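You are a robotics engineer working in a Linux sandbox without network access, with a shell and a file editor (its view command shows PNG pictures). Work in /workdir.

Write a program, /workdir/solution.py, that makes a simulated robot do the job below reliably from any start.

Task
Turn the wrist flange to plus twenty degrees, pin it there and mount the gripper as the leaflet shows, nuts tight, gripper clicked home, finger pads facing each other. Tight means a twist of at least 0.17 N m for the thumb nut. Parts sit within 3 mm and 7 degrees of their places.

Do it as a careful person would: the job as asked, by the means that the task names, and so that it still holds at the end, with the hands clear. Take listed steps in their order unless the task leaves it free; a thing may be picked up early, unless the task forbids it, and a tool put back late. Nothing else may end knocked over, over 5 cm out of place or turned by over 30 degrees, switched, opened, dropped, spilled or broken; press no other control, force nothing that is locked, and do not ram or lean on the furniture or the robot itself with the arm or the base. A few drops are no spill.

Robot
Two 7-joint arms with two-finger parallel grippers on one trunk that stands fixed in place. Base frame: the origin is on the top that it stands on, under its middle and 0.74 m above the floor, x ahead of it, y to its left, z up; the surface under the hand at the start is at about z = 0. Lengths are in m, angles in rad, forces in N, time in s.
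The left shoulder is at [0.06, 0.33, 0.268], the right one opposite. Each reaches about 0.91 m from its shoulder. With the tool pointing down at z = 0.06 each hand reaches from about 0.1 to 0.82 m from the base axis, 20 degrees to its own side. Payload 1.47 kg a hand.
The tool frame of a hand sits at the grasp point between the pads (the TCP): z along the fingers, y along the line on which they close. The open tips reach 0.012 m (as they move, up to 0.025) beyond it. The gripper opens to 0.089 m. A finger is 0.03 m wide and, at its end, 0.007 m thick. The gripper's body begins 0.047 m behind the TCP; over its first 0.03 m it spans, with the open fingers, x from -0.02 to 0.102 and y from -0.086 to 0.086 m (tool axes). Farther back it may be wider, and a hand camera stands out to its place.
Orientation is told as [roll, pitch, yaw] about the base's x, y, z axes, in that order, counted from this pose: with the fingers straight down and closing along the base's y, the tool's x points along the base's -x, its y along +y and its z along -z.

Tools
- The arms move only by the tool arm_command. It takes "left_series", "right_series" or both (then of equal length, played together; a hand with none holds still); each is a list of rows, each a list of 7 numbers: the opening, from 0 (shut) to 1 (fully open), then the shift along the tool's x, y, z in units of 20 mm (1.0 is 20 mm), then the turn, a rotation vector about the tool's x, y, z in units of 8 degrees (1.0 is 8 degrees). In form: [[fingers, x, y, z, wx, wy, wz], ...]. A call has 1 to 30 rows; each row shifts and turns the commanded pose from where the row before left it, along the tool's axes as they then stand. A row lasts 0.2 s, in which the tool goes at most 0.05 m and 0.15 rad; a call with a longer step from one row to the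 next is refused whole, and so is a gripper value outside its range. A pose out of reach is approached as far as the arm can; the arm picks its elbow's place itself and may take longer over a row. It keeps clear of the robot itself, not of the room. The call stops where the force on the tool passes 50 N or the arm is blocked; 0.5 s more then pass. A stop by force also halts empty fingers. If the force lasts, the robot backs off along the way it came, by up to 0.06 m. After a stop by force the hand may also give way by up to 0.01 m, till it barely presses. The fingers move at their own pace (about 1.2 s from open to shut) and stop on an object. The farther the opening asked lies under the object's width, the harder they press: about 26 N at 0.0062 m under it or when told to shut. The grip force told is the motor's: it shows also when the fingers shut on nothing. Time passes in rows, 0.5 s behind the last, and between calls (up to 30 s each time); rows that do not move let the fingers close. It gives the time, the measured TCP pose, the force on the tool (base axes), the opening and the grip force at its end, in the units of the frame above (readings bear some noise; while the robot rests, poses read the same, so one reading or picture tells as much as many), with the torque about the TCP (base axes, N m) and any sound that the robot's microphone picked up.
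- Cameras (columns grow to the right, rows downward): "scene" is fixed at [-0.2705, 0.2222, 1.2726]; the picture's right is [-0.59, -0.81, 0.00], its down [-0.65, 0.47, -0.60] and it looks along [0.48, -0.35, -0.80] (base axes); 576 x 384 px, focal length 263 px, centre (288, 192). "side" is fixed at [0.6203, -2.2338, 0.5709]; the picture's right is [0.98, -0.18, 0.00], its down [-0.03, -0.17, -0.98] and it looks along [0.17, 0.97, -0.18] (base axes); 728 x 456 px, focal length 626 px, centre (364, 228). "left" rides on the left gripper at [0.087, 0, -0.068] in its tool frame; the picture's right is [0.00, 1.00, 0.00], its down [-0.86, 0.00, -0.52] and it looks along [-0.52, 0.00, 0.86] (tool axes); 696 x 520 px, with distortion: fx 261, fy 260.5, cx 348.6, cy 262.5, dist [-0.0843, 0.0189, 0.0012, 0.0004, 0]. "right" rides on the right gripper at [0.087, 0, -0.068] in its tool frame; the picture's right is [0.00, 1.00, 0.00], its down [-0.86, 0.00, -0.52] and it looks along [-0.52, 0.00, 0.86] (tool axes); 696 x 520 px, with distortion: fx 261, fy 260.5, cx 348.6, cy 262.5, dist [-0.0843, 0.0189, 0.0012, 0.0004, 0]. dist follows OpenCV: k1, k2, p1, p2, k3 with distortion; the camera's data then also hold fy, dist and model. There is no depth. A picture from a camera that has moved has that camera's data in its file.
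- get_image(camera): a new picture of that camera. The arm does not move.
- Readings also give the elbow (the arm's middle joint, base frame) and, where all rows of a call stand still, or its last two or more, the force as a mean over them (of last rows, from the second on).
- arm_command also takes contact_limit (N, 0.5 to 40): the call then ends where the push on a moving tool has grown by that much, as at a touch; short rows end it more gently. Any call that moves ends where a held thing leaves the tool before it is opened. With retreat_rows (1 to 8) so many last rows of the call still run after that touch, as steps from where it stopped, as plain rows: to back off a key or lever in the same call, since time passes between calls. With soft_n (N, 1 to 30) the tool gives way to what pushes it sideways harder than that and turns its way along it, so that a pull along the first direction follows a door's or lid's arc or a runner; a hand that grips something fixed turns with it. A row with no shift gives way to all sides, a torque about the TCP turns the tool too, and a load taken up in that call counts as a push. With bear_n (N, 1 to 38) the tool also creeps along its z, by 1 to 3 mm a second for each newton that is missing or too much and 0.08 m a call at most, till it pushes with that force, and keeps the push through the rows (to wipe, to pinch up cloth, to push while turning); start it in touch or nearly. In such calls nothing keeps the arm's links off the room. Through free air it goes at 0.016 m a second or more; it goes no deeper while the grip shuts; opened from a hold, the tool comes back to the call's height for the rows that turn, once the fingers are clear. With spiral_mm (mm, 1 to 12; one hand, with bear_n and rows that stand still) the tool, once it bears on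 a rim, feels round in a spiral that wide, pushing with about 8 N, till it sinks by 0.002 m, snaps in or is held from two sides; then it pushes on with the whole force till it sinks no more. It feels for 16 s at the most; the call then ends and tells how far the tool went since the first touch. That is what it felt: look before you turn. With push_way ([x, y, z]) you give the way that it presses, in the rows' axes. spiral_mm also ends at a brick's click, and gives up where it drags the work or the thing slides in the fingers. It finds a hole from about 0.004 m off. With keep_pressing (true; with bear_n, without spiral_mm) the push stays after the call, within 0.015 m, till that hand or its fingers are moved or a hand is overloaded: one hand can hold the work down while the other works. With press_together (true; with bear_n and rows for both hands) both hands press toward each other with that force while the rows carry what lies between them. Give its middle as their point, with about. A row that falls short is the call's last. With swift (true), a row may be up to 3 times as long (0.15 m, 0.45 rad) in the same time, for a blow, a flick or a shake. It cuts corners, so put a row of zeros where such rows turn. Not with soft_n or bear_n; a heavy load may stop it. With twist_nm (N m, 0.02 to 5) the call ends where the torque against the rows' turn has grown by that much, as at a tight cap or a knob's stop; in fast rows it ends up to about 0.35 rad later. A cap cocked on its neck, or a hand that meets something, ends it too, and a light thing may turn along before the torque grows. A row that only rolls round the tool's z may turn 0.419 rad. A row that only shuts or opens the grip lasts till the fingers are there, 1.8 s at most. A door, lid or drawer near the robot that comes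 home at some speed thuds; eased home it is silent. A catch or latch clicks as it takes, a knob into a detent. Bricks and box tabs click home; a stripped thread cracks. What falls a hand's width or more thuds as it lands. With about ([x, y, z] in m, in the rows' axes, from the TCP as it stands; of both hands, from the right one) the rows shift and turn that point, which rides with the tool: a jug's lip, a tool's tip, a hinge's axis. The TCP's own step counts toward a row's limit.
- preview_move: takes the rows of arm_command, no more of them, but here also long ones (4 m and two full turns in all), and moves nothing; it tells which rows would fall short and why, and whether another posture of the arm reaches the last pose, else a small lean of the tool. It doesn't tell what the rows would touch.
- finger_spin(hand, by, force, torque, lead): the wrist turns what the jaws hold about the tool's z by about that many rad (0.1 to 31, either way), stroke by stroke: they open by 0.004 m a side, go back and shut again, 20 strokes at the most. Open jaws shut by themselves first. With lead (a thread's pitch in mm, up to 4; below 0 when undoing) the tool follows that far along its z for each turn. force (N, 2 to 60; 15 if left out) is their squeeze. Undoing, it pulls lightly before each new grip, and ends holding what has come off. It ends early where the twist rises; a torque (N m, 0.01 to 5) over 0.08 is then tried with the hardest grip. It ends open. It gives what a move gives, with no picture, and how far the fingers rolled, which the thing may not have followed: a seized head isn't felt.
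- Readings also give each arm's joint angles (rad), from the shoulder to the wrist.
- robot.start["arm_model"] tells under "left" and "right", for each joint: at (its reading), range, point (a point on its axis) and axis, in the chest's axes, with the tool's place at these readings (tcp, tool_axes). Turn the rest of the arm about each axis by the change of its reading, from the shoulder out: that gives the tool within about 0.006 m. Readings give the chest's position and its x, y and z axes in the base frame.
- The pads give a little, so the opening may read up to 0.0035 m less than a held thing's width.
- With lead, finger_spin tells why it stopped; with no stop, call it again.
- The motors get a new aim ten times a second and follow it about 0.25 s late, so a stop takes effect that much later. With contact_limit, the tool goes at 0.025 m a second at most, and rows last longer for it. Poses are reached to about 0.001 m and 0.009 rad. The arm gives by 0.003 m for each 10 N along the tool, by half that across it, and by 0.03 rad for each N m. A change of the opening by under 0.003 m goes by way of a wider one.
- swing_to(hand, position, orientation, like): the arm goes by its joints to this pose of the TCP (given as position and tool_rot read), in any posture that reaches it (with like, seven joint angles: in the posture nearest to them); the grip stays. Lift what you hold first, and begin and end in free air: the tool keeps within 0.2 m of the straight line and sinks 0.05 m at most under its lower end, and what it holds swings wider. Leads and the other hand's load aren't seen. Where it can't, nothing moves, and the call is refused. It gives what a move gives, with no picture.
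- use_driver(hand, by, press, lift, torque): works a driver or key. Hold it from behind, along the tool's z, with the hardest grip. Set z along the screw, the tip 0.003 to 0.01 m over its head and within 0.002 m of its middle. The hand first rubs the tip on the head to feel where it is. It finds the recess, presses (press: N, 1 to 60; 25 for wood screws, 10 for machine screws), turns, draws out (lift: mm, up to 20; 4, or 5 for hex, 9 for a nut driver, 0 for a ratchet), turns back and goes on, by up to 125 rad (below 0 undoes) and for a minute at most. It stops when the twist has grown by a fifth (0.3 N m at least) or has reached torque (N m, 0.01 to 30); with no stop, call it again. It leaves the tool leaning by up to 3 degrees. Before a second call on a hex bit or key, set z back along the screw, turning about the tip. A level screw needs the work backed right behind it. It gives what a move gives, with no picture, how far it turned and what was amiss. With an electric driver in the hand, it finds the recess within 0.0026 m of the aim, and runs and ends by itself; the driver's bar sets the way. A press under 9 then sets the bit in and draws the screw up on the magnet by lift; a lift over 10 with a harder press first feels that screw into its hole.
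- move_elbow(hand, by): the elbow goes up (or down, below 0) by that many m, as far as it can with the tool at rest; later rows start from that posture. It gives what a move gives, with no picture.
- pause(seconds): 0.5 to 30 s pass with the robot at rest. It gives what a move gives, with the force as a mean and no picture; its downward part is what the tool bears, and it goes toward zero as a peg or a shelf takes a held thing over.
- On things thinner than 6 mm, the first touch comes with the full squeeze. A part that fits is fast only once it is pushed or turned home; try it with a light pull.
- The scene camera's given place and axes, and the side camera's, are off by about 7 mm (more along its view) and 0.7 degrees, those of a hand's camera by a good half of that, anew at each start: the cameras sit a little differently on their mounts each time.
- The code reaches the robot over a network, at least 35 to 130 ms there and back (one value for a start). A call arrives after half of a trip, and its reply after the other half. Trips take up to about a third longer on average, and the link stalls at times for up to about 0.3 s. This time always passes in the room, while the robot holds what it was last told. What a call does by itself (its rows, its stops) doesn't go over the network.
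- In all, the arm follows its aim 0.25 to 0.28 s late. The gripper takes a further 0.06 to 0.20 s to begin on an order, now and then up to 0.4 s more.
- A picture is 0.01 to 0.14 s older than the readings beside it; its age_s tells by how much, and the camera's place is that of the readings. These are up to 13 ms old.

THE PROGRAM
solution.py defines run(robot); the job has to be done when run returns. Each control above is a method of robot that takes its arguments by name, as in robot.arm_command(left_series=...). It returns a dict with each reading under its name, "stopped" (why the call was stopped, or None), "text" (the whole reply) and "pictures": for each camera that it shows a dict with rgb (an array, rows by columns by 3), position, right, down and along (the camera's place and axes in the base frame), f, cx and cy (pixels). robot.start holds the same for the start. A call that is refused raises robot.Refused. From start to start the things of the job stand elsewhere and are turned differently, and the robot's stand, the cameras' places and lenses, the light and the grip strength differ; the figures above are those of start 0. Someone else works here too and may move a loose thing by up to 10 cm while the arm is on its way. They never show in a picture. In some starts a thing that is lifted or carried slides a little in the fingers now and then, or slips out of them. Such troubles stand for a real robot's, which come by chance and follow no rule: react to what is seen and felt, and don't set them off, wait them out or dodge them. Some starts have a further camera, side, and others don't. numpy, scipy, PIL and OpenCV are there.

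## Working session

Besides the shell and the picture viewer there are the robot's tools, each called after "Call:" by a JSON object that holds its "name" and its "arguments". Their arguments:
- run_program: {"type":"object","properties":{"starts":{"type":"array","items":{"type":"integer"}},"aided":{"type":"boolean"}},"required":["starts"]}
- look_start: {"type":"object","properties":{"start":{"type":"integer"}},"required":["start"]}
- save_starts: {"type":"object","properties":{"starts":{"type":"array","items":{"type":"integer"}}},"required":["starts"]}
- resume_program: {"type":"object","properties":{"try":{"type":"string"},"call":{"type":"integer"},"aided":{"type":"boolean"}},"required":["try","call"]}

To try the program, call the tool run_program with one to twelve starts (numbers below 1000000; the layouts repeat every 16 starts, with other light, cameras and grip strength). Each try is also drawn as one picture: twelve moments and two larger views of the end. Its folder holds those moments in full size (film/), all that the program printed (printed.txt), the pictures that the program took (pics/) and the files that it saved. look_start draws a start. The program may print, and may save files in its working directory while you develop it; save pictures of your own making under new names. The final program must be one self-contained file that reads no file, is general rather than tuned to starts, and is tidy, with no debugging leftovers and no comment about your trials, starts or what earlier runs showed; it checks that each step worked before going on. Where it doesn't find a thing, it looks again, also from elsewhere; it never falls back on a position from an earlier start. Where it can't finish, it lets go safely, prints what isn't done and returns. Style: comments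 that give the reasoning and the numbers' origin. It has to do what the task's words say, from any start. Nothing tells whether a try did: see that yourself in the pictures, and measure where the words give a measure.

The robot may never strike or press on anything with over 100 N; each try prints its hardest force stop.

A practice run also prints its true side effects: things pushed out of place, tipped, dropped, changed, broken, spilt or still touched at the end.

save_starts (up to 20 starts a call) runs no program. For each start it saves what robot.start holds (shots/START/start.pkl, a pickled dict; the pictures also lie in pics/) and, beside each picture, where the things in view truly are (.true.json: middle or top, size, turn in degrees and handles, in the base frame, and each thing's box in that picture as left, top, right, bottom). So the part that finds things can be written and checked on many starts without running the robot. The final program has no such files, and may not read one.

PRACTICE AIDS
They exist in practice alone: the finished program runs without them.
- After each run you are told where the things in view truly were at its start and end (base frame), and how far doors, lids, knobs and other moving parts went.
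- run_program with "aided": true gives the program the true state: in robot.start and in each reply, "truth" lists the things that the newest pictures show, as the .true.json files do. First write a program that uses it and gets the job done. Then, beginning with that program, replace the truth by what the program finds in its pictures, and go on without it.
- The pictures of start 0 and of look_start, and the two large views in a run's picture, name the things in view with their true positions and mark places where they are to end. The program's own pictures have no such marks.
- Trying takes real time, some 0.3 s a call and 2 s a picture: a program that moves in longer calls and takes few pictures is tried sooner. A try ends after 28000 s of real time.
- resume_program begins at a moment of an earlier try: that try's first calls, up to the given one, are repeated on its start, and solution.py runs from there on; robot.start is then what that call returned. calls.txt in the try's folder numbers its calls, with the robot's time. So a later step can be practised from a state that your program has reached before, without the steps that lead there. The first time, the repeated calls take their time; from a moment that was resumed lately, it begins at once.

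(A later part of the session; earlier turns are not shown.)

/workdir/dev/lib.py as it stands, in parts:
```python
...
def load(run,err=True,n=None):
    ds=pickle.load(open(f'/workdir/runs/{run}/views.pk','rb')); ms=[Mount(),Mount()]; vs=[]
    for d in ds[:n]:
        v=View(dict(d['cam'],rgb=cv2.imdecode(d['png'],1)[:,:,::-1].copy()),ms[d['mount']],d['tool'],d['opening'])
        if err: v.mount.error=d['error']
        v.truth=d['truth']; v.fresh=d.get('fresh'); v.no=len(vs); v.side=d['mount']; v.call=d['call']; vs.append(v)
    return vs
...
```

```bash
cd /workdir && grep -n -B7 -A1 'SETBACK the \(left\|right\) arm was stopped' runs/020_start{0,1}/log.txt | cut -d: -f2- | cut -c1-240 | sed 's/^runs.020_start//'; echo; grep -B4 'no way there' runs/020_start2/log.txt | cut -c1-240; tail -qn1 runs/020*/log.txt
```

```text
0/log.txt-69-[130 263s v39] preview every row is in reach
0/log.txt-70-[132 269s v40] confirm index pin [ 0.04 -1.84] 1.71 0.78 true [0.5 0.4 1. ] y0 t90
0/log.txt-71-[134 271s v41] confirm index pin [-1.32  2.06] -3.05 0.77 true [ 1.8 -0.4  1. ] y0 t90
0/log.txt-72-[134 271s v41] confirm index pin [0.46 0.2 ] -0.57 0.76 true [ 1.4 -0.4  1. ] y0 t90
0/log.txt-73-[138 276s v41] gripped 16.3 16.4 [ 0.6 -0.1 -0.2] [-0.15  0.07  0.68] [-0.07 -0.02 -0.02  2.71 -0.04  0.72 -0.07]
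0/log.txt-74-[139 276s v42] in hand  [ 1.4 -0.4 -0. ] y0 t90
 row 4 (row 4: the arm would meet the robot's body; short by 0.01 m and 0.017 rad)
76:[142 285s v42] SETBACK the left arm was stopped on its way [-0.15 -0.67  1.7   2.36 -0.57  1.13  2.15]
0/log.txt-77-[145 290s v42] straighten left [ 0.18 -0.64  1.25  2.2  -0.64  1.35  1.84]
--
0/log.txt-243-[280 526s v77] plan thumb nut 60 left 3.05 twist -0.01 -0.02 lean 0.08 0.08 open 36.5 1.0 True
 66 N
0/log.txt-245-[282 533s v77] preview every row is in reach
 66 N
0/log.txt-247-[284 538s v78] confirm thumb nut [ 0.01 -0.06] -0.0 0.88 true [-0.7 -0.4  0.5] y0 t0
0/log.txt-248-[284 538s v78] confirm gripper finger [1.59 0.25] 2.25 0.74 true [-2.2 -1.2  0. ] y0 t0
 row 4 (row 4: joint 1 at its end (1 is at the shoulder); short by 0.008 m and 0.0 rad) | hardest press of base, trunk or arm so far: 66 N
250:[285 539s v78] SETBACK the left arm was stopped on its way [ 3.06 -0.98 -1.58  2.13 -1.06  1.27  0.71]
 66 N
--
1/log.txt-89-[158 283s v46] confirm adapter plate [-0.55 -0.58] -0.03 0.93 true [-0.1 -0.3  0.5] y-0 t0
1/log.txt-90-[158 283s v46] confirm pin block [-0.82 -1.37] 0.21 0.41 true [0.8 1.2 0. ] y0 t0
1/log.txt-91-[160 285s v47] confirm adapter plate [ 0.35 -0.03] -0.08 0.89 true [-0.5 -0.3  0.5] y-0 t0
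1/log.txt-92-[160 285s v47] confirm adapter plate [-0.08  0.  ] -0.01 0.91 true [-0.4 -0.3  0.5] y-0 t0
1/log.txt-93-[164 290s v47] gripped 48.0 48.0 [-1.3 -0.2 -0.7] [ 0.68 -0.12  0.28] [ 0.7   0.88  0.49  1.44 -0.47  0.95 -1.61]
1/log.txt-94-[165 290s v48] in hand  [-0.4  0.7  0.5] y-0 t0
 the held thing left the tool; the commanded pose is now the measured one
96:[167 294s v48] SETBACK the right arm was stopped on its way [ 0.68  0.66  0.55  1.35 -0.35  1.24 -1.54]
1/log.txt-97-[168 296s v48] LOST [([0.372, 0.224, 0.011], 168.0, 0, 0.0)]
--
1/log.txt-126-[224 412s v66] confirm thumb nut [-0.51 -0.41] -0.0 0.92 true [-0.2  0.4  0.5] y0 t0
1/log.txt-127-[224 412s v66] confirm gripper finger [-1.4  -2.86] 2.25 0.8 true [1.3 2.9 0. ] y-1 t0
1/log.txt-128-[226 415s v67] confirm thumb nut [-0.39 -0.34] -0.0 0.88 true [0.2 0.7 0.5] y0 t0
1/log.txt-129-[226 415s v67] confirm thumb nut [0.12 0.12] -0.0 0.89 true [0.1 0.6 0.5] y0 t0
1/log.txt-130-[230 419s v67] gripped 24.3 24.5 [ 0.  -0.3 -0.5] [-0.71 -0.1  -0.2 ] [ 0.14  0.05  0.43  2.66 -0.06  0.44 -0.14]
1/log.txt-131-[231 419s v68] in hand  [0.4 0.4 0.5] y0 t0
 the held thing left the tool; the commanded pose is now the measured one
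133:[233 422s v68] SETBACK the right arm was stopped on its way [ 0.15 -0.32  0.43  2.54  0.17  0.89 -0.35]
1/log.txt-134-[234 425s v68] LOST [([0.395, -0.128, 0.01], 109.0, 180, 0.0), ([0.099, 0.015, 0.01], 83.0, 0, 0.0)]

[41 70s v17]   candidate gripper finger 0.69 [216.45 -46.46   0.  ] 12.78 1.0
[41 70s v17] found gripper finger [216.45 -46.46   0.  ] true [-0.2  1.2  0. ] y-2 t0
[41 70s v17] found dowel [343.56 258.41  22.  ] true [0.4 0.6 0.2] y0 t0
[43 84s v17] straighten right [-0.12  0.46  1.54  1.53 -0.46  1.59 -1.8 ]
[44 84s v17] SETBACK it found no way there; nothing moved [-0.12  0.46  1.54  1.53 -0.46  1.59 -1.8 ]
[487 1299s v122] real 2736.81 cpu 165.47
[519 1288s v135] real 2613.73 cpu 125.69
[556 1217s v177] real 2330.87 cpu 141.36
[446 1134s v117] real 2364.58 cpu 115.28
[495 1211s v132] real 2496.47 cpu 93.29
[205 503s v65] real 1122.76 cpu 290.84
```

```bash
cd /workdir && sed -n '/DROP dowel/,/no grip/p' runs/020_start8/log.txt | grep -v 'confirm [^d]' | cut -c1-250
```

```text
[93 169s v28] DROP dowel 13 18 [0.2  0.07 0.2 ]
[94 170s v28]    > arm_command heard: thud
[95 171s v28] SETBACK induced [ 0.65 -0.34  0.24  2.44  0.35  1.17  0.95]
[96 174s v28] LOST [([0.197, 0.07, 0.012], -70.0, 90, 0.007)]
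[114 202s v36] sightings dowel 0.0 []
[114 202s v36] sightings dowel 8.0 [(0.54, array([207.,  73.,  12.]))]
[114 202s v36] sightings dowel 30.0 [(0.54, array([207.,  73.,  12.]))]
[114 202s v36] sightings dowel 95.0 [(0.55, array([174.,   9.,  95.])), (0.54, array([207.,  73.,  12.]))]
[114 202s v36] sightings dowel 110.0 [(0.55, array([174.,   9.,  95.])), (0.54, array([207.,  73.,  12.])), (0.46, array([182.,   4., 114.]))]
[114 202s v36] sightings dowel 121.0 [(0.55, array([174.,   9.,  95.])), (0.54, array([207.,  73.,  12.])), (0.46, array([182.,   4., 114.]))]
[116 217s v36] preview every row is in reach
[120 225s v37] preview every row is in reach
[123 230s v38] preview every row is in reach
[125 235s v39] examine dowel [0.5, 0.53, 0.47, 0.56, -0.1] [182.55  10.05 114.  ] [-1.  0.  0.] true [  12.    49.4 -102. ] y0 t90
[125 235s v39] plan dowel 60 left 26.04 twist -0.1 0.26 lean 0.08 0.08 open 33.77 2.91 False
[127 266s v39] preview every row is in reach
[129 270s v40] confirm dowel [-0.67  1.4 ] -0.47 0.57 true [  12.5   48.  -102. ] y0 t90
[131 273s v41] confirm dowel [-0.32  0.58] -3.12 0.58 true [  12.3   47.6 -102. ] y0 t90
[131 273s v41] confirm dowel [ 0.16 -0.06] 1.33 0.57 true [  12.4   47.6 -102. ] y0 t90
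[135 277s v41] gripped 0.0 8.0 [ 0.4  0.5 -0.4] [-0.17  0.05 -0.67] [ 1.02 -0.35  0.16  2.67  0.07  0.82 -0.2 ]
[135 277s v41] SETBACK the fingers did not close on the dowel [ 1.02 -0.35  0.16  2.67  0.07  0.82 -0.2 ]
[153 306s v49] sightings dowel 0.0 []
[153 306s v49] sightings dowel 8.0 [(0.4, array([201.,  64.,   8.]))]
[153 306s v49] sightings dowel 30.0 [(0.4, array([201.,  64.,   8.]))]
[153 306s v49] sightings dowel 95.0 [(0.43, array([174.,   9.,  95.])), (0.4, array([201.,  64.,   8.]))]
[153 306s v49] sightings dowel 110.0 [(0.43, array([174.,   9.,  95.])), (0.4, array([201.,  64.,   8.])), (0.33, array([184.,  25., 114.]))]
[153 306s v49] sightings dowel 121.0 [(0.43, array([174.,   9.,  95.])), (0.4, array([201.,  64.,   8.])), (0.33, array([184.,  25., 114.]))]
[155 320s v49] preview every row is in reach
[159 328s v50] preview every row is in reach
[162 334s v51] preview every row is in reach
[164 339s v52] examine dowel [0.51, 0.48, 0.46, 0.59, 0.41, -0.1, 0.5] [167.29  33.12 114.  ] [-1.  0.  0.] true [  31.5   47.6 -102. ] y0 t90
[164 339s v52] plan dowel 60 left 22.04 twist -0.5 -0.27 lean 0.08 0.08 open 20.0 1.41 False
[166 370s v52] preview every row is in reach
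[168 375s v53] confirm dowel [-0.46 -0.17] 2.09 0.53 true [  31.5   47.8 -102. ] y0 t90
[170 377s v54] confirm dowel [-0.35 -0.59] 1.56 0.57 true [  31.6   48.4 -102. ] y0 t90
[170 377s v54] confirm dowel [0.04 0.09] -0.0 0.55 true [  31.5   48.3 -102. ] y0 t90
[174 381s v54] gripped 0.0 8.0 [0.  0.8 0.2] [-0.26  0.32 -0.17] [ 1.06 -0.38  0.17  2.7   0.09  0.82 -0.5 ]
[174 381s v54] SETBACK the fingers did not close on the dowel [ 1.06 -0.38  0.17  2.7   0.09  0.82 -0.5 ]
[192 410s v62] sightings dowel 0.0 []
[192 410s v62] sightings dowel 8.0 [(0.4, array([201.,  64.,   8.]))]
[192 410s v62] sightings dowel 30.0 [(0.4, array([201.,  64.,   8.]))]
[192 410s v62] sightings dowel 95.0 [(0.4, array([201.,  64.,   8.])), (0.25, array([174.,   9.,  95.]))]
[192 410s v62] sightings dowel 110.0 [(0.4, array([201.,  64.,   8.])), (0.25, array([174.,   9.,  95.])), (0.17, array([183.,  25., 114.]))]
[192 410s v62] sightings dowel 121.0 [(0.4, array([201.,  64.,   8.])), (0.25, array([174.,   9.,  95.])), (0.17, array([183.,  25., 114.]))]
[194 423s v62] preview every row is in reach
[198 432s v63] preview every row is in reach
[201 437s v64] preview every row is in reach
[203 443s v65] examine dowel [0.85, 0.75, 0, 0, 0.7] [198.29  63.67   8.  ] [0. 0. 1.] true [-1.3  6.3 -6.8] y0 t90
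[203 443s v65] SETBACK no grip of the dowel is in reach [ 0.34 -0.66  0.74  2.69  0.5   1.03  1.51]
```

```bash
cd /workdir && grep -l 'hardest press' runs/*/log.txt; n=$(grep -n -m1 'hardest press' runs/020_start0/log.txt | cut -d: -f1); sed -n "$((n-14)),$((n+6))p" runs/020_start0/log.txt | cut -c1-260; grep -o 'hardest press.*N' runs/020_start0/log.txt | uniq -c; ls runs/020_start0 runs/020_start0/pics | head -20
```

```text
runs/020_start0/log.txt
[126 254s v38] preview every row is in reach
[128 260s v39] examine index pin [0.16, 0.68, 0.13, 0.66] [295.1  361.08   8.  ] [-1.  0.  0.] true [ 0.6 -0.8  1. ] y0 t90
[128 260s v39] SETBACK the index pin had to be set down for another grip [-0.53 -0.4   0.52  2.92  0.35  0.6   1.65]
[129 263s v39] plan index pin 2 left 6.73 twist -0.07 2.1 lean 15.0 75.0 open 28.4 1.65 True
[130 263s v39] preview every row is in reach
[132 269s v40] confirm index pin [ 0.04 -1.84] 1.71 0.78 true [0.5 0.4 1. ] y0 t90
[134 271s v41] confirm index pin [-1.32  2.06] -3.05 0.77 true [ 1.8 -0.4  1. ] y0 t90
[134 271s v41] confirm index pin [0.46 0.2 ] -0.57 0.76 true [ 1.4 -0.4  1. ] y0 t90
[138 276s v41] gripped 16.3 16.4 [ 0.6 -0.1 -0.2] [-0.15  0.07  0.68] [-0.07 -0.02 -0.02  2.71 -0.04  0.72 -0.07]
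[139 276s v42] in hand  [ 1.4 -0.4 -0. ] y0 t90
[142 285s v42]    > arm_command left hand out of reach, approached as far as the arm can: row 4 (row 4: the arm would meet the robot's body; short by 0.01 m and 0.017 rad)
[142 285s v42] SETBACK the left arm was stopped on its way [-0.15 -0.67  1.7   2.36 -0.57  1.13  2.15]
[145 290s v42] straighten left [ 0.18 -0.64  1.25  2.2  -0.64  1.35  1.84]
[146 292s v42] straightened [ 0.84 -0.17  0.81  2.15 -0.98  1.71  2.12] [-0.02 -0.29  0.4 ]
[150 305s v42]    > arm_command the left wrist leant on something, up to 66 N | hardest press of base, trunk or arm so far: 66 N | stopped in row 10 (left hand): the arm was blocked (hand on something outside); the commanded pose is now the measured one
[151 307s v42]    > arm_command hardest press of base, trunk or arm so far: 66 N
[152 308s v42]    > arm_command hardest press of base, trunk or arm so far: 66 N
[153 310s v42]    > arm_command hardest press of base, trunk or arm so far: 66 N
[154 311s v42]    > arm_command hardest press of base, trunk or arm so far: 66 N
[154 311s v42] straighten left [ 0.49 -0.41 -1.39  2.39 -2.31 -1.42  0.91]
[155 316s v42]    > swing_to hardest press of base, trunk or arm so far: 66 N
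    238 hardest press of base, trunk or arm so far: 66 N
runs/020_start0:
calls.txt
film
film.png
log.txt
pics
printed.txt
solution.py
views.pk

runs/020_start0/pics:
000_left.json
000_left.png
000_right.json
000_right.png
000_scene.json
000_scene.png
000_side.json
000_side.png
007_left.json
```

```bash
cd /workdir && sed -n '83,112p' runs/020_start0/log.txt | sed 's/hardest press of base, trunk or arm so far: 66 N//' | grep -v '> [a-z_]* *$' | cut -c1-220; sed -n '138,152p' runs/020_start0/calls.txt | cut -c1-200; python3 - <<'E'
import pickle,numpy as np
np.set_printoptions(precision=3,suppress=True)
s=pickle.load(open('/workdir/shots/0/start.pkl','rb'))
for side in('left','right'):
    m=s['arm_model'][side]
    print(side,m if side=='left' else m['joints'] if 'joints' in m else m)
print(s['text'][-900:])
E
```

```text
[154 311s v42] straighten left [ 0.49 -0.41 -1.39  2.39 -2.31 -1.42  0.91]
[155 316s v42] straightened [-0.5  -0.73 -0.53  2.63  0.86  1.7  -2.01] [-0.11  0.11 -0.2 ]
[156 316s v42] preview every row is in reach
[159 321s v43] preview every row is in reach
[162 327s v44] preview every row is in reach
[164 333s v45] examine index pin [0.83, 0.25] [320.   354.03   0.  ] [0. 0. 1.] true [-0.  -1.   0.6] y0 t0
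[165 336s v45] plan index pin 47 left 2.91 twist -0.04 -0.12 lean 0.08 0.08 open 28.4 0.57 True
[166 336s v45] preview every row is in reach
[168 344s v46] confirm index pin [-0.01 -0.07] -0.0 0.86 true [ 0.  -1.   0.6] y0 t0
[170 346s v47] confirm index pin [-0.5   0.08] -0.0 0.82 true [ 0.5 -1.   0.6] y0 t0
[170 346s v47] confirm index pin [ 0.48 -0.01] -0.0 0.84 true [ 0.  -1.   0.6] y0 t0
[174 350s v47] gripped 16.3 16.4 [-0.2 -0.5  1.2] [ 0.13 -1.04  0.51] [-0.85 -0.51  0.93  2.94  0.7   0.65 -0.53]
[175 350s v48] in hand  [-0.   0.   0.6] y0 t0
[178 358s v49] in hand  [0.  0.1 0.4] y0 t1 [-0.23 -0.8   1.15  2.37  0.75  1.27 -0.73]
138 275.9 s arm_command
139 275.9 s get_image
140 277.1 s arm_command
141 284.1 s arm_command
142 285.4 s arm_command
143 288.0 s pause
144 289.1 s arm_command
145 290.1 s arm_command
146 291.7 s swing_to
147 300.8 s arm_command
148 301.5 s arm_command
149 302.9 s arm_command
150 305.4 s arm_command
151 306.7 s arm_command
152 308.4 s arm_command
left {'at': [0.68312, -0.28431, -0.25674, 2.14623, -0.07453, 1.27165, -2.68362], 'range': [[-3.05433, 3.05433], [-2.02458, 2.05949], [-3.05433, 3.05433], [-0.05236, 3.15905], [-3.05433, 3.05433], [-1.65806, 3.10669], [-3.05433, 3.05433]], 'point': [[0.06, 0.33, 0.0], [0.06, 0.33, 0.0], [-0.0037, 0.3819, 0.2813], [0.0425, 0.3614, 0.2955], [0.359, 0.2118, 0.2684], [0.359, 0.2118, 0.2684], [0.4271, 0.1781, 0.1714]], 'axis': [[0.0, 0.0, -1.0], [0.6312, 0.7757, 0.0], [0.2175, -0.177, -0.9599], [0.4214, 0.9041, -0.0712], [-0.857, 0.4227, 0.2948], [0.4424, 0.8968, 0.0], [0.0001, 0.0, 1.0]], 'slides': [False, False, False, False, False, False, False], 'tcp': [0.4271, 0.1781, 0.0216], 'tool_axes': [[-1.0, 0.0002, 0.0001], [0.0002, 1.0, 0.0], [-0.0001, 0.0, -1.0]]}
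right {'at': [1.01159, -0.46583, -0.36076, 2.08881, -0.1597, 1.49365, -2.44241], 'range': [[-3.05433, 3.05433], [-2.02458, 2.05949], [-3.05433, 3.05433], [-0.05236, 3.15905], [-3.05433, 3.05433], [-1.65806, 3.10669], [-3.05433, 3.05433]], 'point': [[0.06, -0.33, 0.0], [0.06, -0.33, 0.0], [-0.0098, -0.4416, 0.2618], [0.0292, -0.4142, 0.2839], [0.303, -0.2001, 0.3337], [0.303, -0.2001, 0.3337], [0.3612, -0.1513, 0.2367]], 'axis': [[0.0, 0.0, 1.0], [-0.8476, 0.5306, 0.0], [-0.2384, -0.3808, 0.8934], [-0.6258, 0.7637, 0.1586], [0.7633, 0.6414, -0.0771], [-0.6434, 0.7656, -0.0001], [0.0, -0.0001, -1.0]], 'slides': [False, False, False, False, False, False, False], 'tcp': [0.3612, -0.1513, 0.0869], 'tool_axes': [[-1.0, 0.0002, 0.0], [0.0002, 1.0, -0.0001], [0.0, -0.0001, -1.0]]}
time: 0.0
left_position: [0.4272, 0.1779, 0.2894]
left_tool_rot: [0.0, 0.0, 0.0]
left_force: [0.0, 0.1, -0.2]
left_ft_torque: [0.04, 0.02, -0.01]
left_gripper_width: 0.0888
left_gripper_force: 0.1
left_joint angles: [0.682, -0.284, -0.257, 2.147, -0.075, 1.272, -2.684]
left_elbow: [0.0447, 0.358, 0.5616]
right_position: [0.3613, -0.1514, 0.355]
right_tool_rot: [0.0, 0.0, 0.0]
right_force: [-0.4, 0.1, -0.6]
right_ft_torque: [0.02, 0.02, 0.0]
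right_gripper_width: 0.0889
right_gripper_force: 0.0
right_joint angles: [1.012, -0.466, -0.361, 2.089, -0.161, 1.494, -2.442]
right_elbow: [0.0293, -0.4156, 0.5514]
chest position: [-0.0001, -0.0, 0.2681]
chest axes: [[1.0, -0.0002, 0.0], [0.0002, 1.0, 0.0], [0.0, 0.0, 1.0]]
```

View /workdir/runs/020_start0/film.png

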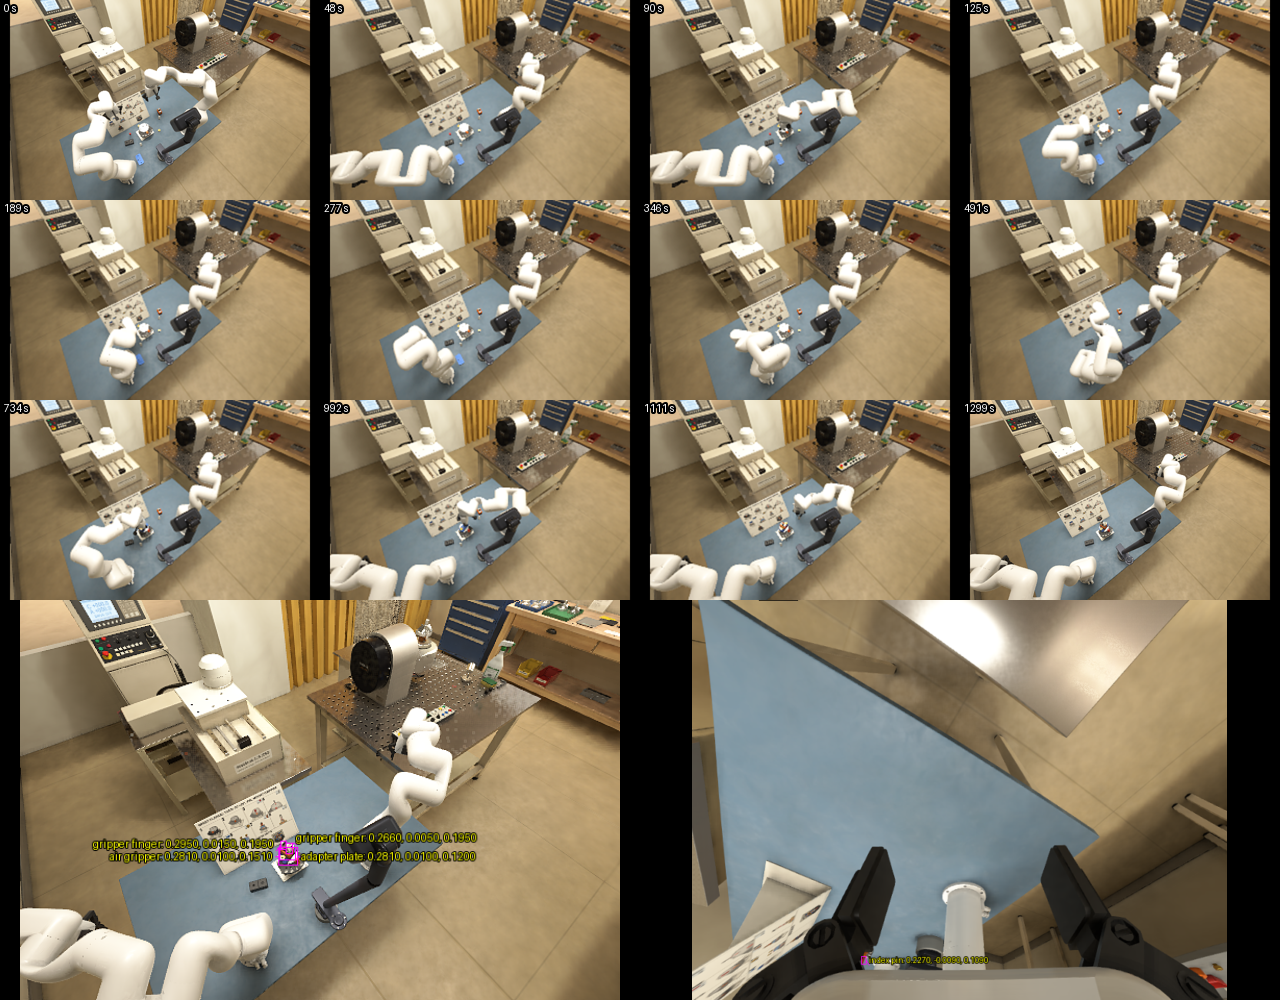

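```bash
cd /workdir && F='preview every|sightings|straighten|candidate'; sed -n '/DROP index/,/did not go home/p' runs/020_start2/log.txt | grep -Ev "$F|confirm [^i]" | cut -c1-210; echo; sed -n '/DROP index/,/does not show/p' runs/020_start5/log.txt | grep -Ev "$F|confirm [^i]" | cut -c1-210;  sed -n '/does not show/,$p' runs/020_start5/log.txt | grep -m1 examine
```

```text
[72 132s v22] DROP index pin 9 15 [0.26 0.01 0.19]
[73 133s v22]    > arm_command heard: thud
[74 134s v22] SETBACK induced [ 0.58 -0.45  0.38  2.56  0.2   1.01 -0.17]
[75 137s v22] LOST [([0.268, -0.037, 0.009], 152.0, 90, -0.002)]
[102 188s v33] examine index pin [0.16, 0.73, 0.1, 0.66] [257.44 -57.85   8.  ] [-1.  0.  0.] true [-0.2  0.1  1. ] y0 t90
[104 197s v33] plan index pin 1 left 9.12 twist -1.17 -0.69 lean 15.0 75.0 open 28.4 1.65 True
[107 205s v34] confirm index pin [-1.49  1.25] -3.12 0.8 true [ 0.2 -0.5  1. ] y0 t90
[109 207s v35] confirm index pin [-0.11  0.25] 0.73 0.71 true [ 0.6 -0.9  1. ] y0 t90
[109 207s v35] confirm index pin [ 0.22 -0.16] -0.65 0.77 true [ 0.1 -0.6  1. ] y0 t90
[113 212s v35] gripped 16.8 16.4 [-0.1 -0.5  1.2] [ 0.28 -0.07  0.48] [ 0.77  0.18  0.21  2.52  0.56  0.38 -1.65]
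[114 212s v36] in hand  [-0.1 -0.5 -0. ] y0 t90
[117 219s v37] in hand  [ 0.   0.1 -0.2] y0 t0 [ 0.98  0.37  0.66  2.17 -0.76  1.97 -0.27]
[119 221s v37]   gap index pin [ 0.95 -0.67 30.85] [-0.2 -0.7  0.3] ['thud'] true [ 1.  -0.7 30.7] y0 t0 held [ 0.1 -0.  -0.2] y0 t0
[120 225s v37]   gap index pin [0.45 0.03 6.75] [0.2 0.1 1.5] ['thud'] true [-0.   0.3  6.7] y0 t0 held [-0.4  0.2 -0.1] y0 t0
[120 225s v37]   gap index pin [0.45 0.03 6.75] [0.2 0.1 1.5] ['thud'] true [-0.   0.3  6.7] y0 t0 held [-0.4  0.2 -0.1] y0 t0
[121 227s v37]   gap index pin [0.35 0.03 6.75] [ 0.7 -0.3  0.4] ['thud'] true [-0.   0.3  6.7] y0 t0 held [-0.4  0.2 -0.1] y0 t0
[122 244s v37]    > arm_command the left tool went since the first touch: [0.0013, 0.0005, 0.0]
[122 244s v37]   gap index pin [1.65 0.43 6.55] [ 1.5  0.9 10.2] ['thud'] true [1.  0.3 5.7] y0 t1 held [ 0.  -0.8 -1. ] y0 t1
[125 248s v37]   gap index pin [ 2.55  2.73 30.45] [-0.2  0.  -0.4] ['thud'] true [ 2.   2.3 29.7] y0 t2 held [-0.5 -0.4 -0.8] y0 t2
[126 250s v37]   gap index pin [ 2.15  2.73 23.75] [ 0.1 -1.9  1.2] ['thud'] true [ 2.   2.3 22.7] y0 t2 held [-0.1 -0.4 -1. ] y0 t2
[126 250s v37]   gap index pin [ 2.15  2.73 23.75] [ 0.1 -1.9  1.2] ['thud'] true [ 2.   2.3 22.7] y0 t2 held [-0.1 -0.4 -1. ] y0 t2
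[127 255s v37]    > arm_command the left tool went since the first touch: [-0.0018, -0.0016, -0.0167] | stopped in row 3 (left hand): it sank and bears again, or is held from two sides; the commanded pose is no
[133 267s v39] angle 19.1 [ 0. -0.] 0.77 true [19.3]
[133 267s v39] inspect index pin [-0.34  0.4   6.77] 0.0 0.78 true [-0.   0.3  6.7] y0 t1
[133 267s v39] SETBACK the index pin did not go home [ 0.39 -0.68  0.56  2.69  0.36  1.07  1.02]

[68 127s v22] DROP index pin 10 18 [0.3  0.11 0.19]
[69 128s v22]    > arm_command heard: thud
[70 129s v22] SETBACK induced [ 0.55 -0.49  0.33  2.6   0.17  1.02 -0.27]
[71 132s v22] LOST [([0.285, 0.071, 0.017], -71.0, 90, 0.005)]
[100 187s v33] examine index pin [0.39, 0.87, 0.41, 0, 0.8] [240.84  54.49  16.  ] [-1.  0.  0.] true [22.2  8.5  1. ] y0 t90
[100 187s v33] plan index pin 2 left 13.66 twist 1.09 1.75 lean 7.5 82.5 open 28.4 4.48 True
[104 196s v34] confirm index pin [-0.49  0.78] -1.16 0.91 true [22.5  8.2  1. ] y0 t90
[106 198s v35] confirm index pin [-1.05 -0.9 ] 0.17 0.8 true [23.6  9.   1. ] y0 t90
[106 198s v35] confirm index pin [1.26 0.43] 0.33 0.84 true [22.4  8.5  1. ] y0 t90
[110 202s v35] gripped 17.2 16.4 [ 0.2 -0.1 -0.2] [-0.69  0.03 -0.34] [0.05 0.06 0.73 2.64 0.16 0.52 0.98]
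[111 202s v36] in hand  [22.4  7.4  1. ] y0 t90
[114 211s v37] in hand  [-0.5  0.5 23.2] y0 t93 [ 1.36 -0.51  0.81  3.01 -1.23  1.19  2.56]
[116 213s v37]   gap index pin [-0.47  0.17 31.18] [-0.6  0.7 -0.6] ['thud'] true [-0.9  0.5 54.6] y0 t93 held [-0.4  0.3 23.5] y0 t93
[117 218s v37]   gap index pin [ 0.63  0.27 -6.52] [ 0.2 -0.6 -0.2] ['thud'] true [ 0.1  0.5 16.6] y0 t93 held [-0.5  0.2 23.2] y0 t93
[117 218s v37]   gap index pin [ 0.63  0.27 -6.52] [ 0.2 -0.6 -0.2] ['thud'] true [ 0.1  0.5 16.6] y0 t93 held [-0.5  0.2 23.2] y0 t93
[123 231s v39] angle 19.64 [0.29 0.04] 0.79 true [19.9]
[123 231s v39] inspect index pin [-0.6   1.46  4.87] -0.0 0.31 true [-1.9  1.5  8.7] y0 t90
[123 231s v39] SETBACK the index pin does not show where it was put [ 1.78 -0.58 -0.57  2.64 -0.35  1.03  0.04]
[152 289s v50] examine index pin [0.24, 0.8, 0.37, 0, 0.15] [155.31  52.93 118.  ] [-1.  0.  0.] true [-0.2 -0.6 -1. ] y0 t90
```

```bash
cd /workdir && F='preview every|sightings|straighten|candidate'; sed -n '/DROP thumb/,/does not show/p' runs/020_start2/log.txt | grep -E "LOST|examine|plan|gripped|inspect|SETBACK|finger_spin" | cut -c1-210; echo; sed -n '/DROP thumb/,/did not get down/p' runs/020_start3/log.txt | grep -Ev "$F|confirm [^t]" | tail -8| cut -c1-210; sed -n '/DROP thumb/,/did not get down/p' runs/020_start3/log.txt | grep -E 'LOST|examine';  sed -n '/did not get down/,$p' runs/020_start3/log.txt | grep -E 'plan|gripped|in hand|inspect' | head -5 | cut -c1-200
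```

```text
[221 414s v60] SETBACK induced [ 0.65  0.04  0.41  2.09 -0.02  1.01 -0.59]
[222 416s v60] LOST [([0.291, 0.079, 0.137], 121.0, 0, 0.127), ([0.22, 0.005, 0.01], 136.0, 0, 0.0)]
[249 467s v71] examine thumb nut [0.5, 0, 0, 0.45, 0, 0, 0, 0, -0.1] [294.45  81.21 121.  ] [0. 0. 1.] true [-3.5 -2.2  6.5] y0 t0
[260 488s v74] examine thumb nut [0.42, 0.62, 0.62, 0.44, 0.68, 0, 0, 0.75, 0.25] [313.53  77.01 116.98] [-0.87  0.    0.5 ] true [-16.   -3.   15.3] y0 t0
[260 488s v74] plan thumb nut 43 left 3.04 twist -0.46 -0.22 lean 0.08 0.08 open 36.5 1.0 True
[270 506s v76] gripped 24.7 24.5 [-0.4 -1.  -0.3] [ 0.96 -0.11 -0.2 ] [ 0.83  0.06  0.28  2.64 -0.04  0.44 -0.44]
[283 563s v78]    > finger_spin fingers rolled: 12.566 | strokes: 5
[285 613s v78]    > finger_spin fingers rolled: 12.566 | strokes: 5
[287 663s v78]    > finger_spin fingers rolled: 12.566 | strokes: 5
[289 690s v78]    > finger_spin fingers rolled: 1.309 | strokes: 3 | stopped: the twist at the wrist rose to the torque asked for
[297 702s v80] inspect thumb nut [ 0.1  -0.03  0.24] 0.0 0.78 true [ 0.7  0.2 -0.7] y0 t0
[297 702s v80] plan thumb nut 60 left 13.2 twist 0.42 0.38 lean 7.5 7.5 open 42.46 2.85 False
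[301 720s v81] SETBACK things have moved round the thumb nut [ 0.73 -0.51  0.07  2.42 -0.02  1.11  0.41]
[330 776s v92] examine thumb nut [0.5, 0.42, 0.48, 0.44, 0.4, 0, 0, 0.43, 0.33] [293.5   80.89 121.  ] [0. 0. 1.] true [-2.5 -1.9  6.5] y0 t0
[330 776s v92] SETBACK the thumb nut was not found [ 0.44 -0.45  0.37  2.54  0.18  1.03  1.75]
[359 835s v103] examine thumb nut [0, 0, 0, 0, 0.17, 0.11, 0.23, 0.28, 0.06, 0.07, 0.14] [290.87  87.09 116.98] [-0.87  0.    0.5 ] true [ 8.4 -7.7 15.3] y0 t0
[370 855s v106] examine thumb nut [0.5, 0.42, 0.49, 0.43, 0.41, 0, 0, 0.42, 0.26, 0.32, 0.38] [294.62  81.1  121.  ] [0. 0. 1.] true [-3.6 -2.1  6.5] y0 t0
[370 855s v106] plan thumb nut 60 left 3.37 twist -0.0 -0.13 lean 0.08 0.08 open 36.5 1.0 True
[380 871s v108] gripped 24.5 24.5 [-0.7 -0.9  0.3] [ 0.03 -0.18  0.2 ] [ 0.83 -0.35 -0.    2.62 -0.    0.88  0.01]
[393 888s v110]    > finger_spin fingers rolled: 0.0 | strokes: 0 | stopped: the jaws are shut, and hold nothing
[401 900s v112] inspect thumb nut [-0.86  1.49 -3.59] 0.0 0.05 true [-23.   62.2  -0.7] y0 t0
[401 900s v112] SETBACK the thumb nut does not show where it was put [ 1.1  -0.4  -0.27  2.55 -0.12  0.98 -1.9 ]

[217 538s v59] plan thumb nut 60 right 5.07 twist 0.34 0.43 lean 15.0 15.0 open 36.5 1.5 True
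[226 550s v61] gripped 24.6 24.5 [0.3 0.4 0.2] [0.22 0.56 0.46] [ 2.13 -1.28 -1.29  3.1  -1.16  1.53  0.43]
[227 550s v62] in hand  [0.3 0.7 0.5] y0 t0
[230 556s v63] in hand  [-0.3  0.8 -0.1] y0 t0 [ 3.   -0.88 -1.39  2.02 -0.82  1.68  0.21]
[253 751s v65] inspect thumb nut [ 0.32 -0.06  0.26] -0.0 0.83 true [ 0.5 -0.  -0.7] y0 t0
```

```bash
cd /workdir && grep -B9 -A4 'did not get down' runs/020_start3/log.txt | cut -c1-230; grep -h 'straighten' runs/020*/log.txt runs/017*/log.txt | cut -c1-110 | awk 'NR<=40'
```

```text
[208 522s v57] inspect thumb nut [0.04 0.2  0.19] -0.0 0.75 true [ 0.5 -0.2 -0.7] y0 t0
[208 522s v57] plan thumb nut 60 right 4.91 twist -0.01 0.43 lean 15.0 15.0 open 36.5 1.5 True
[210 526s v57] preview every row is in reach
[212 530s v58] confirm air gripper [ 0.81 -0.11] 0.08 0.81 true [-0.9  0.4  0.2] y-0 t0
[212 530s v58] confirm thumb nut [ 0.18 -0.06] -0.0 0.87 true [0.4 0.3 0.5] y0 t0
[212 530s v58] confirm gripper finger [ 0.38 -0.4 ] 1.45 0.83 true [-0.2 -0.5  0. ] y-1 t0
[214 533s v59] confirm thumb nut [-0.2  -0.17] 0.0 0.84 true [0.6 0.4 0.5] y0 t0
[214 533s v59] confirm thumb nut [0.07 0.07] -0.0 0.85 true [0.6 0.4 0.5] y0 t0
[216 536s v59]    > arm_command right hand out of reach, approached as far as the arm can: row 1 (row 1: the arm would meet the robot's body; short by 0.014 m and 0.0 rad)
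[216 536s v59] SETBACK the hand did not get down to the thumb nut [ 0.86 -0.76  0.41  3.16  0.33  1.   -0.21]
[217 538s v59] plan thumb nut 60 right 5.07 twist 0.34 0.43 lean 15.0 15.0 open 36.5 1.5 True
[218 538s v59] preview every row is in reach
[220 542s v60] confirm air gripper [-0.2   0.12] 0.07 0.79 true [-0.7  0.3  0.2] y-0 t0
[220 542s v60] confirm thumb nut [-0.13  0.13] -0.0 0.88 true [0.7 0.2 0.5] y0 t0
[145 290s v42] straighten left [ 0.18 -0.64  1.25  2.2  -0.64  1.35  1.84]
[146 292s v42] straightened [ 0.84 -0.17  0.81  2.15 -0.98  1.71  2.12] [-0.02 -0.29  0.4 ]
[154 311s v42] straighten left [ 0.49 -0.41 -1.39  2.39 -2.31 -1.42  0.91]
[155 316s v42] straightened [-0.5  -0.73 -0.53  2.63  0.86  1.7  -2.01] [-0.11  0.11 -0.2 ]
[287 542s v78] straighten left [ 3.02 -0.66 -1.28  1.66 -0.63  1.68  0.48]
[288 544s v78] straightened [ 1.25 -0.04 -0.01  1.71  0.    1.47 -0.01] [ 0.11  0.09 -0.5 ]
[43 84s v17] straighten right [-0.12  0.46  1.54  1.53 -0.46  1.59 -1.8 ]
[45 84s v17] straighten right [-0.12  0.46  1.54  1.53 -0.46  1.59 -1.8 ]
[46 87s v17] straightened [ 1.    0.09  0.07  1.56 -0.    1.5  -2.13] [ 0.18 -0.82  0.3 ]
[46 78s v17] straighten right [-0.12  0.55  1.61  1.52 -0.54  1.64 -1.74]
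[47 82s v17] straightened [ 1.02  0.09  0.05  1.56 -0.    1.49 -2.13] [-0.06 -0.27  0.2 ]
[46 77s v17] straighten right [-0.11  0.4   1.48  1.54 -0.39  1.56 -1.84]
[47 80s v17] straightened [ 1.    0.09  0.07  1.56 -0.01  1.49 -2.12] [-0.41 -0.61 -0.1 ]
[179 464s v45] straighten left [ 3.   -0.67 -1.25  1.68 -0.64  1.67  0.48]
[180 466s v45] straightened [ 1.33 -0.04 -0.08  1.71 -0.    1.47 -0.02] [-0.34 -0.41 -0.7 ]
```

```bash
cd /workdir && grep -h 'examine' runs/020*/log.txt | sed 's/.*examine //' | python3 -c "
import sys,re
for l in sys.stdin:
    m=re.match(r'([a-z ]+) (\[.*?\]) (\[.*?\]) (\[.*?\]) true (.*)',l); s=sorted(eval(m[2]))[::-1]; print(m[1],s[:2],m[4],m[5])
" | sort | awk '{print}' | cut -c1-110; python3 - <<'E'
import pickle,numpy as np,cv2
for n in (0,2,11):
    p=pickle.load(open(f'/workdir/shots/{n}/start.pkl','rb'))['pictures']['scene']
    X,Y=np.meshgrid(np.arange(1.0,-.3,-.004),np.arange(.9,-.9,-.004),indexing='ij'); P=np.stack([X,Y,0*X],-1)-p['position']
    z=P@p['along']; u=P@p['right']/z*p['f']+p['cx']; v=P@p['down']/z*p['f']+p['cy']
    im=cv2.remap(p['rgb'],u.astype('f4'),v.astype('f4'),1).astype(int); b=cv2.erode((im[...,2]>im[...,0]+15).astype('u1'),np.ones((3,3)))>0
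    print(n,np.percentile(X[b],[.2,99.8]).round(2),np.percentile(Y[b],[.2,99.8]).round(2))
E
```

```text
adapter plate [0.8, 0.46] [0. 0. 1.] [-0.2 -0.3  0.5] y-0 t0
air gripper [0.7, 0.44] [0. 0. 1.] [-0.3 -0.3  1.3] y0 t0
dowel [0.56, 0.53] [-1.  0.  0.] [  12.    49.4 -102. ] y0 t90
dowel [0.59, 0.51] [-1.  0.  0.] [  31.5   47.6 -102. ] y0 t90
dowel [0.77, 0.52] [0. 0. 1.] [-0.2 -0.8 -0.9] y0 t0
dowel [0.85, 0.54] [0. 0. 1.] [-0.8  0.5  0.2] y0 t0
dowel [0.85, 0.75] [0. 0. 1.] [-1.3  6.3 -6.8] y0 t90
gripper finger [0.65, 0.35] [0. 0. 1.] [0.9 1.4 0. ] y1 t0
gripper finger [0.69, 0.35] [0. 0. 1.] [ 0.4 -0.7  0. ] y2 t0
gripper finger [0.69, 0.57] [1. 0. 0.] [-0.3  0.2 -0. ] y-132 t90
gripper finger [0.7, 0.42] [0. 0. 1.] [-0.5  0.5  0. ] y-2 t0
gripper finger [0.73, 0.35] [0. 0. 1.] [0.5 0.7 0. ] y-1 t0
gripper finger [0.74, 0.36] [0. 0. 1.] [-0.3  0.9  0. ] y0 t0
gripper finger [0.75, 0.59] [1. 0. 0.] [ 0.6  0.7 -0. ] y123 t90
index pin [0.68, 0.66] [-1.  0.  0.] [ 0.6 -0.8  1. ] y0 t90
index pin [0.73, 0.66] [-1.  0.  0.] [-0.2  0.1  1. ] y0 t90
index pin [0.75, 0.67] [-1.  0.  0.] [-0.  -0.5  1. ] y0 t90
index pin [0.8, 0.37] [-1.  0.  0.] [-0.2 -0.6 -1. ] y0 t90
index pin [0.83, 0.25] [0. 0. 1.] [-0.  -1.   0.6] y0 t0
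index pin [0.83, 0.26] [0. 0. 1.] [ 0.1 -0.7  0.6] y0 t0
index pin [0.87, 0.8] [-1.  0.  0.] [22.2  8.5  1. ] y0 t90
thumb nut [0.28, 0.23] [-0.87  0.    0.5 ] [ 8.4 -7.7 15.3] y0 t0
thumb nut [0.28, 0.25] [-1.  0.  0.] [163.3 279.5  -2.1] y0 t89
thumb nut [0.33, 0.28] [-1.  0.  0.] [190.5 279.4  -2.1] y0 t89
thumb nut [0.35, 0.33] [-1.  0.  0.] [-60.8  -2.  109.9] y0 t0
thumb nut [0.5, 0.45] [0. 0. 1.] [-3.5 -2.2  6.5] y0 t0
thumb nut [0.5, 0.48] [0. 0. 1.] [-2.5 -1.9  6.5] y0 t0
thumb nut [0.5, 0.49] [0. 0. 1.] [-3.6 -2.1  6.5] y0 t0
thumb nut [0.65, 0.59] [-0.87  0.    0.5 ] [-0.5  1.3 -3.4] y0 t58
thumb nut [0.75, 0.68] [-0.87  0.    0.5 ] [-16.   -3.   15.3] y0 t0
thumb nut [0.78, 0.63] [-0.  0. -1.] [-0.2 -0.2  0.5] y0 t180
thumb nut [0.79, 0.68] [-0.87  0.    0.5 ] [-0.5 -0.5 -1.7] y0 t55
0 [-0.1   0.68] [-0.67  0.7 ]
2 [0.21 0.68] [-0.58  0.15]
11 [-0.14  0.65] [-0.79  0.57]
```

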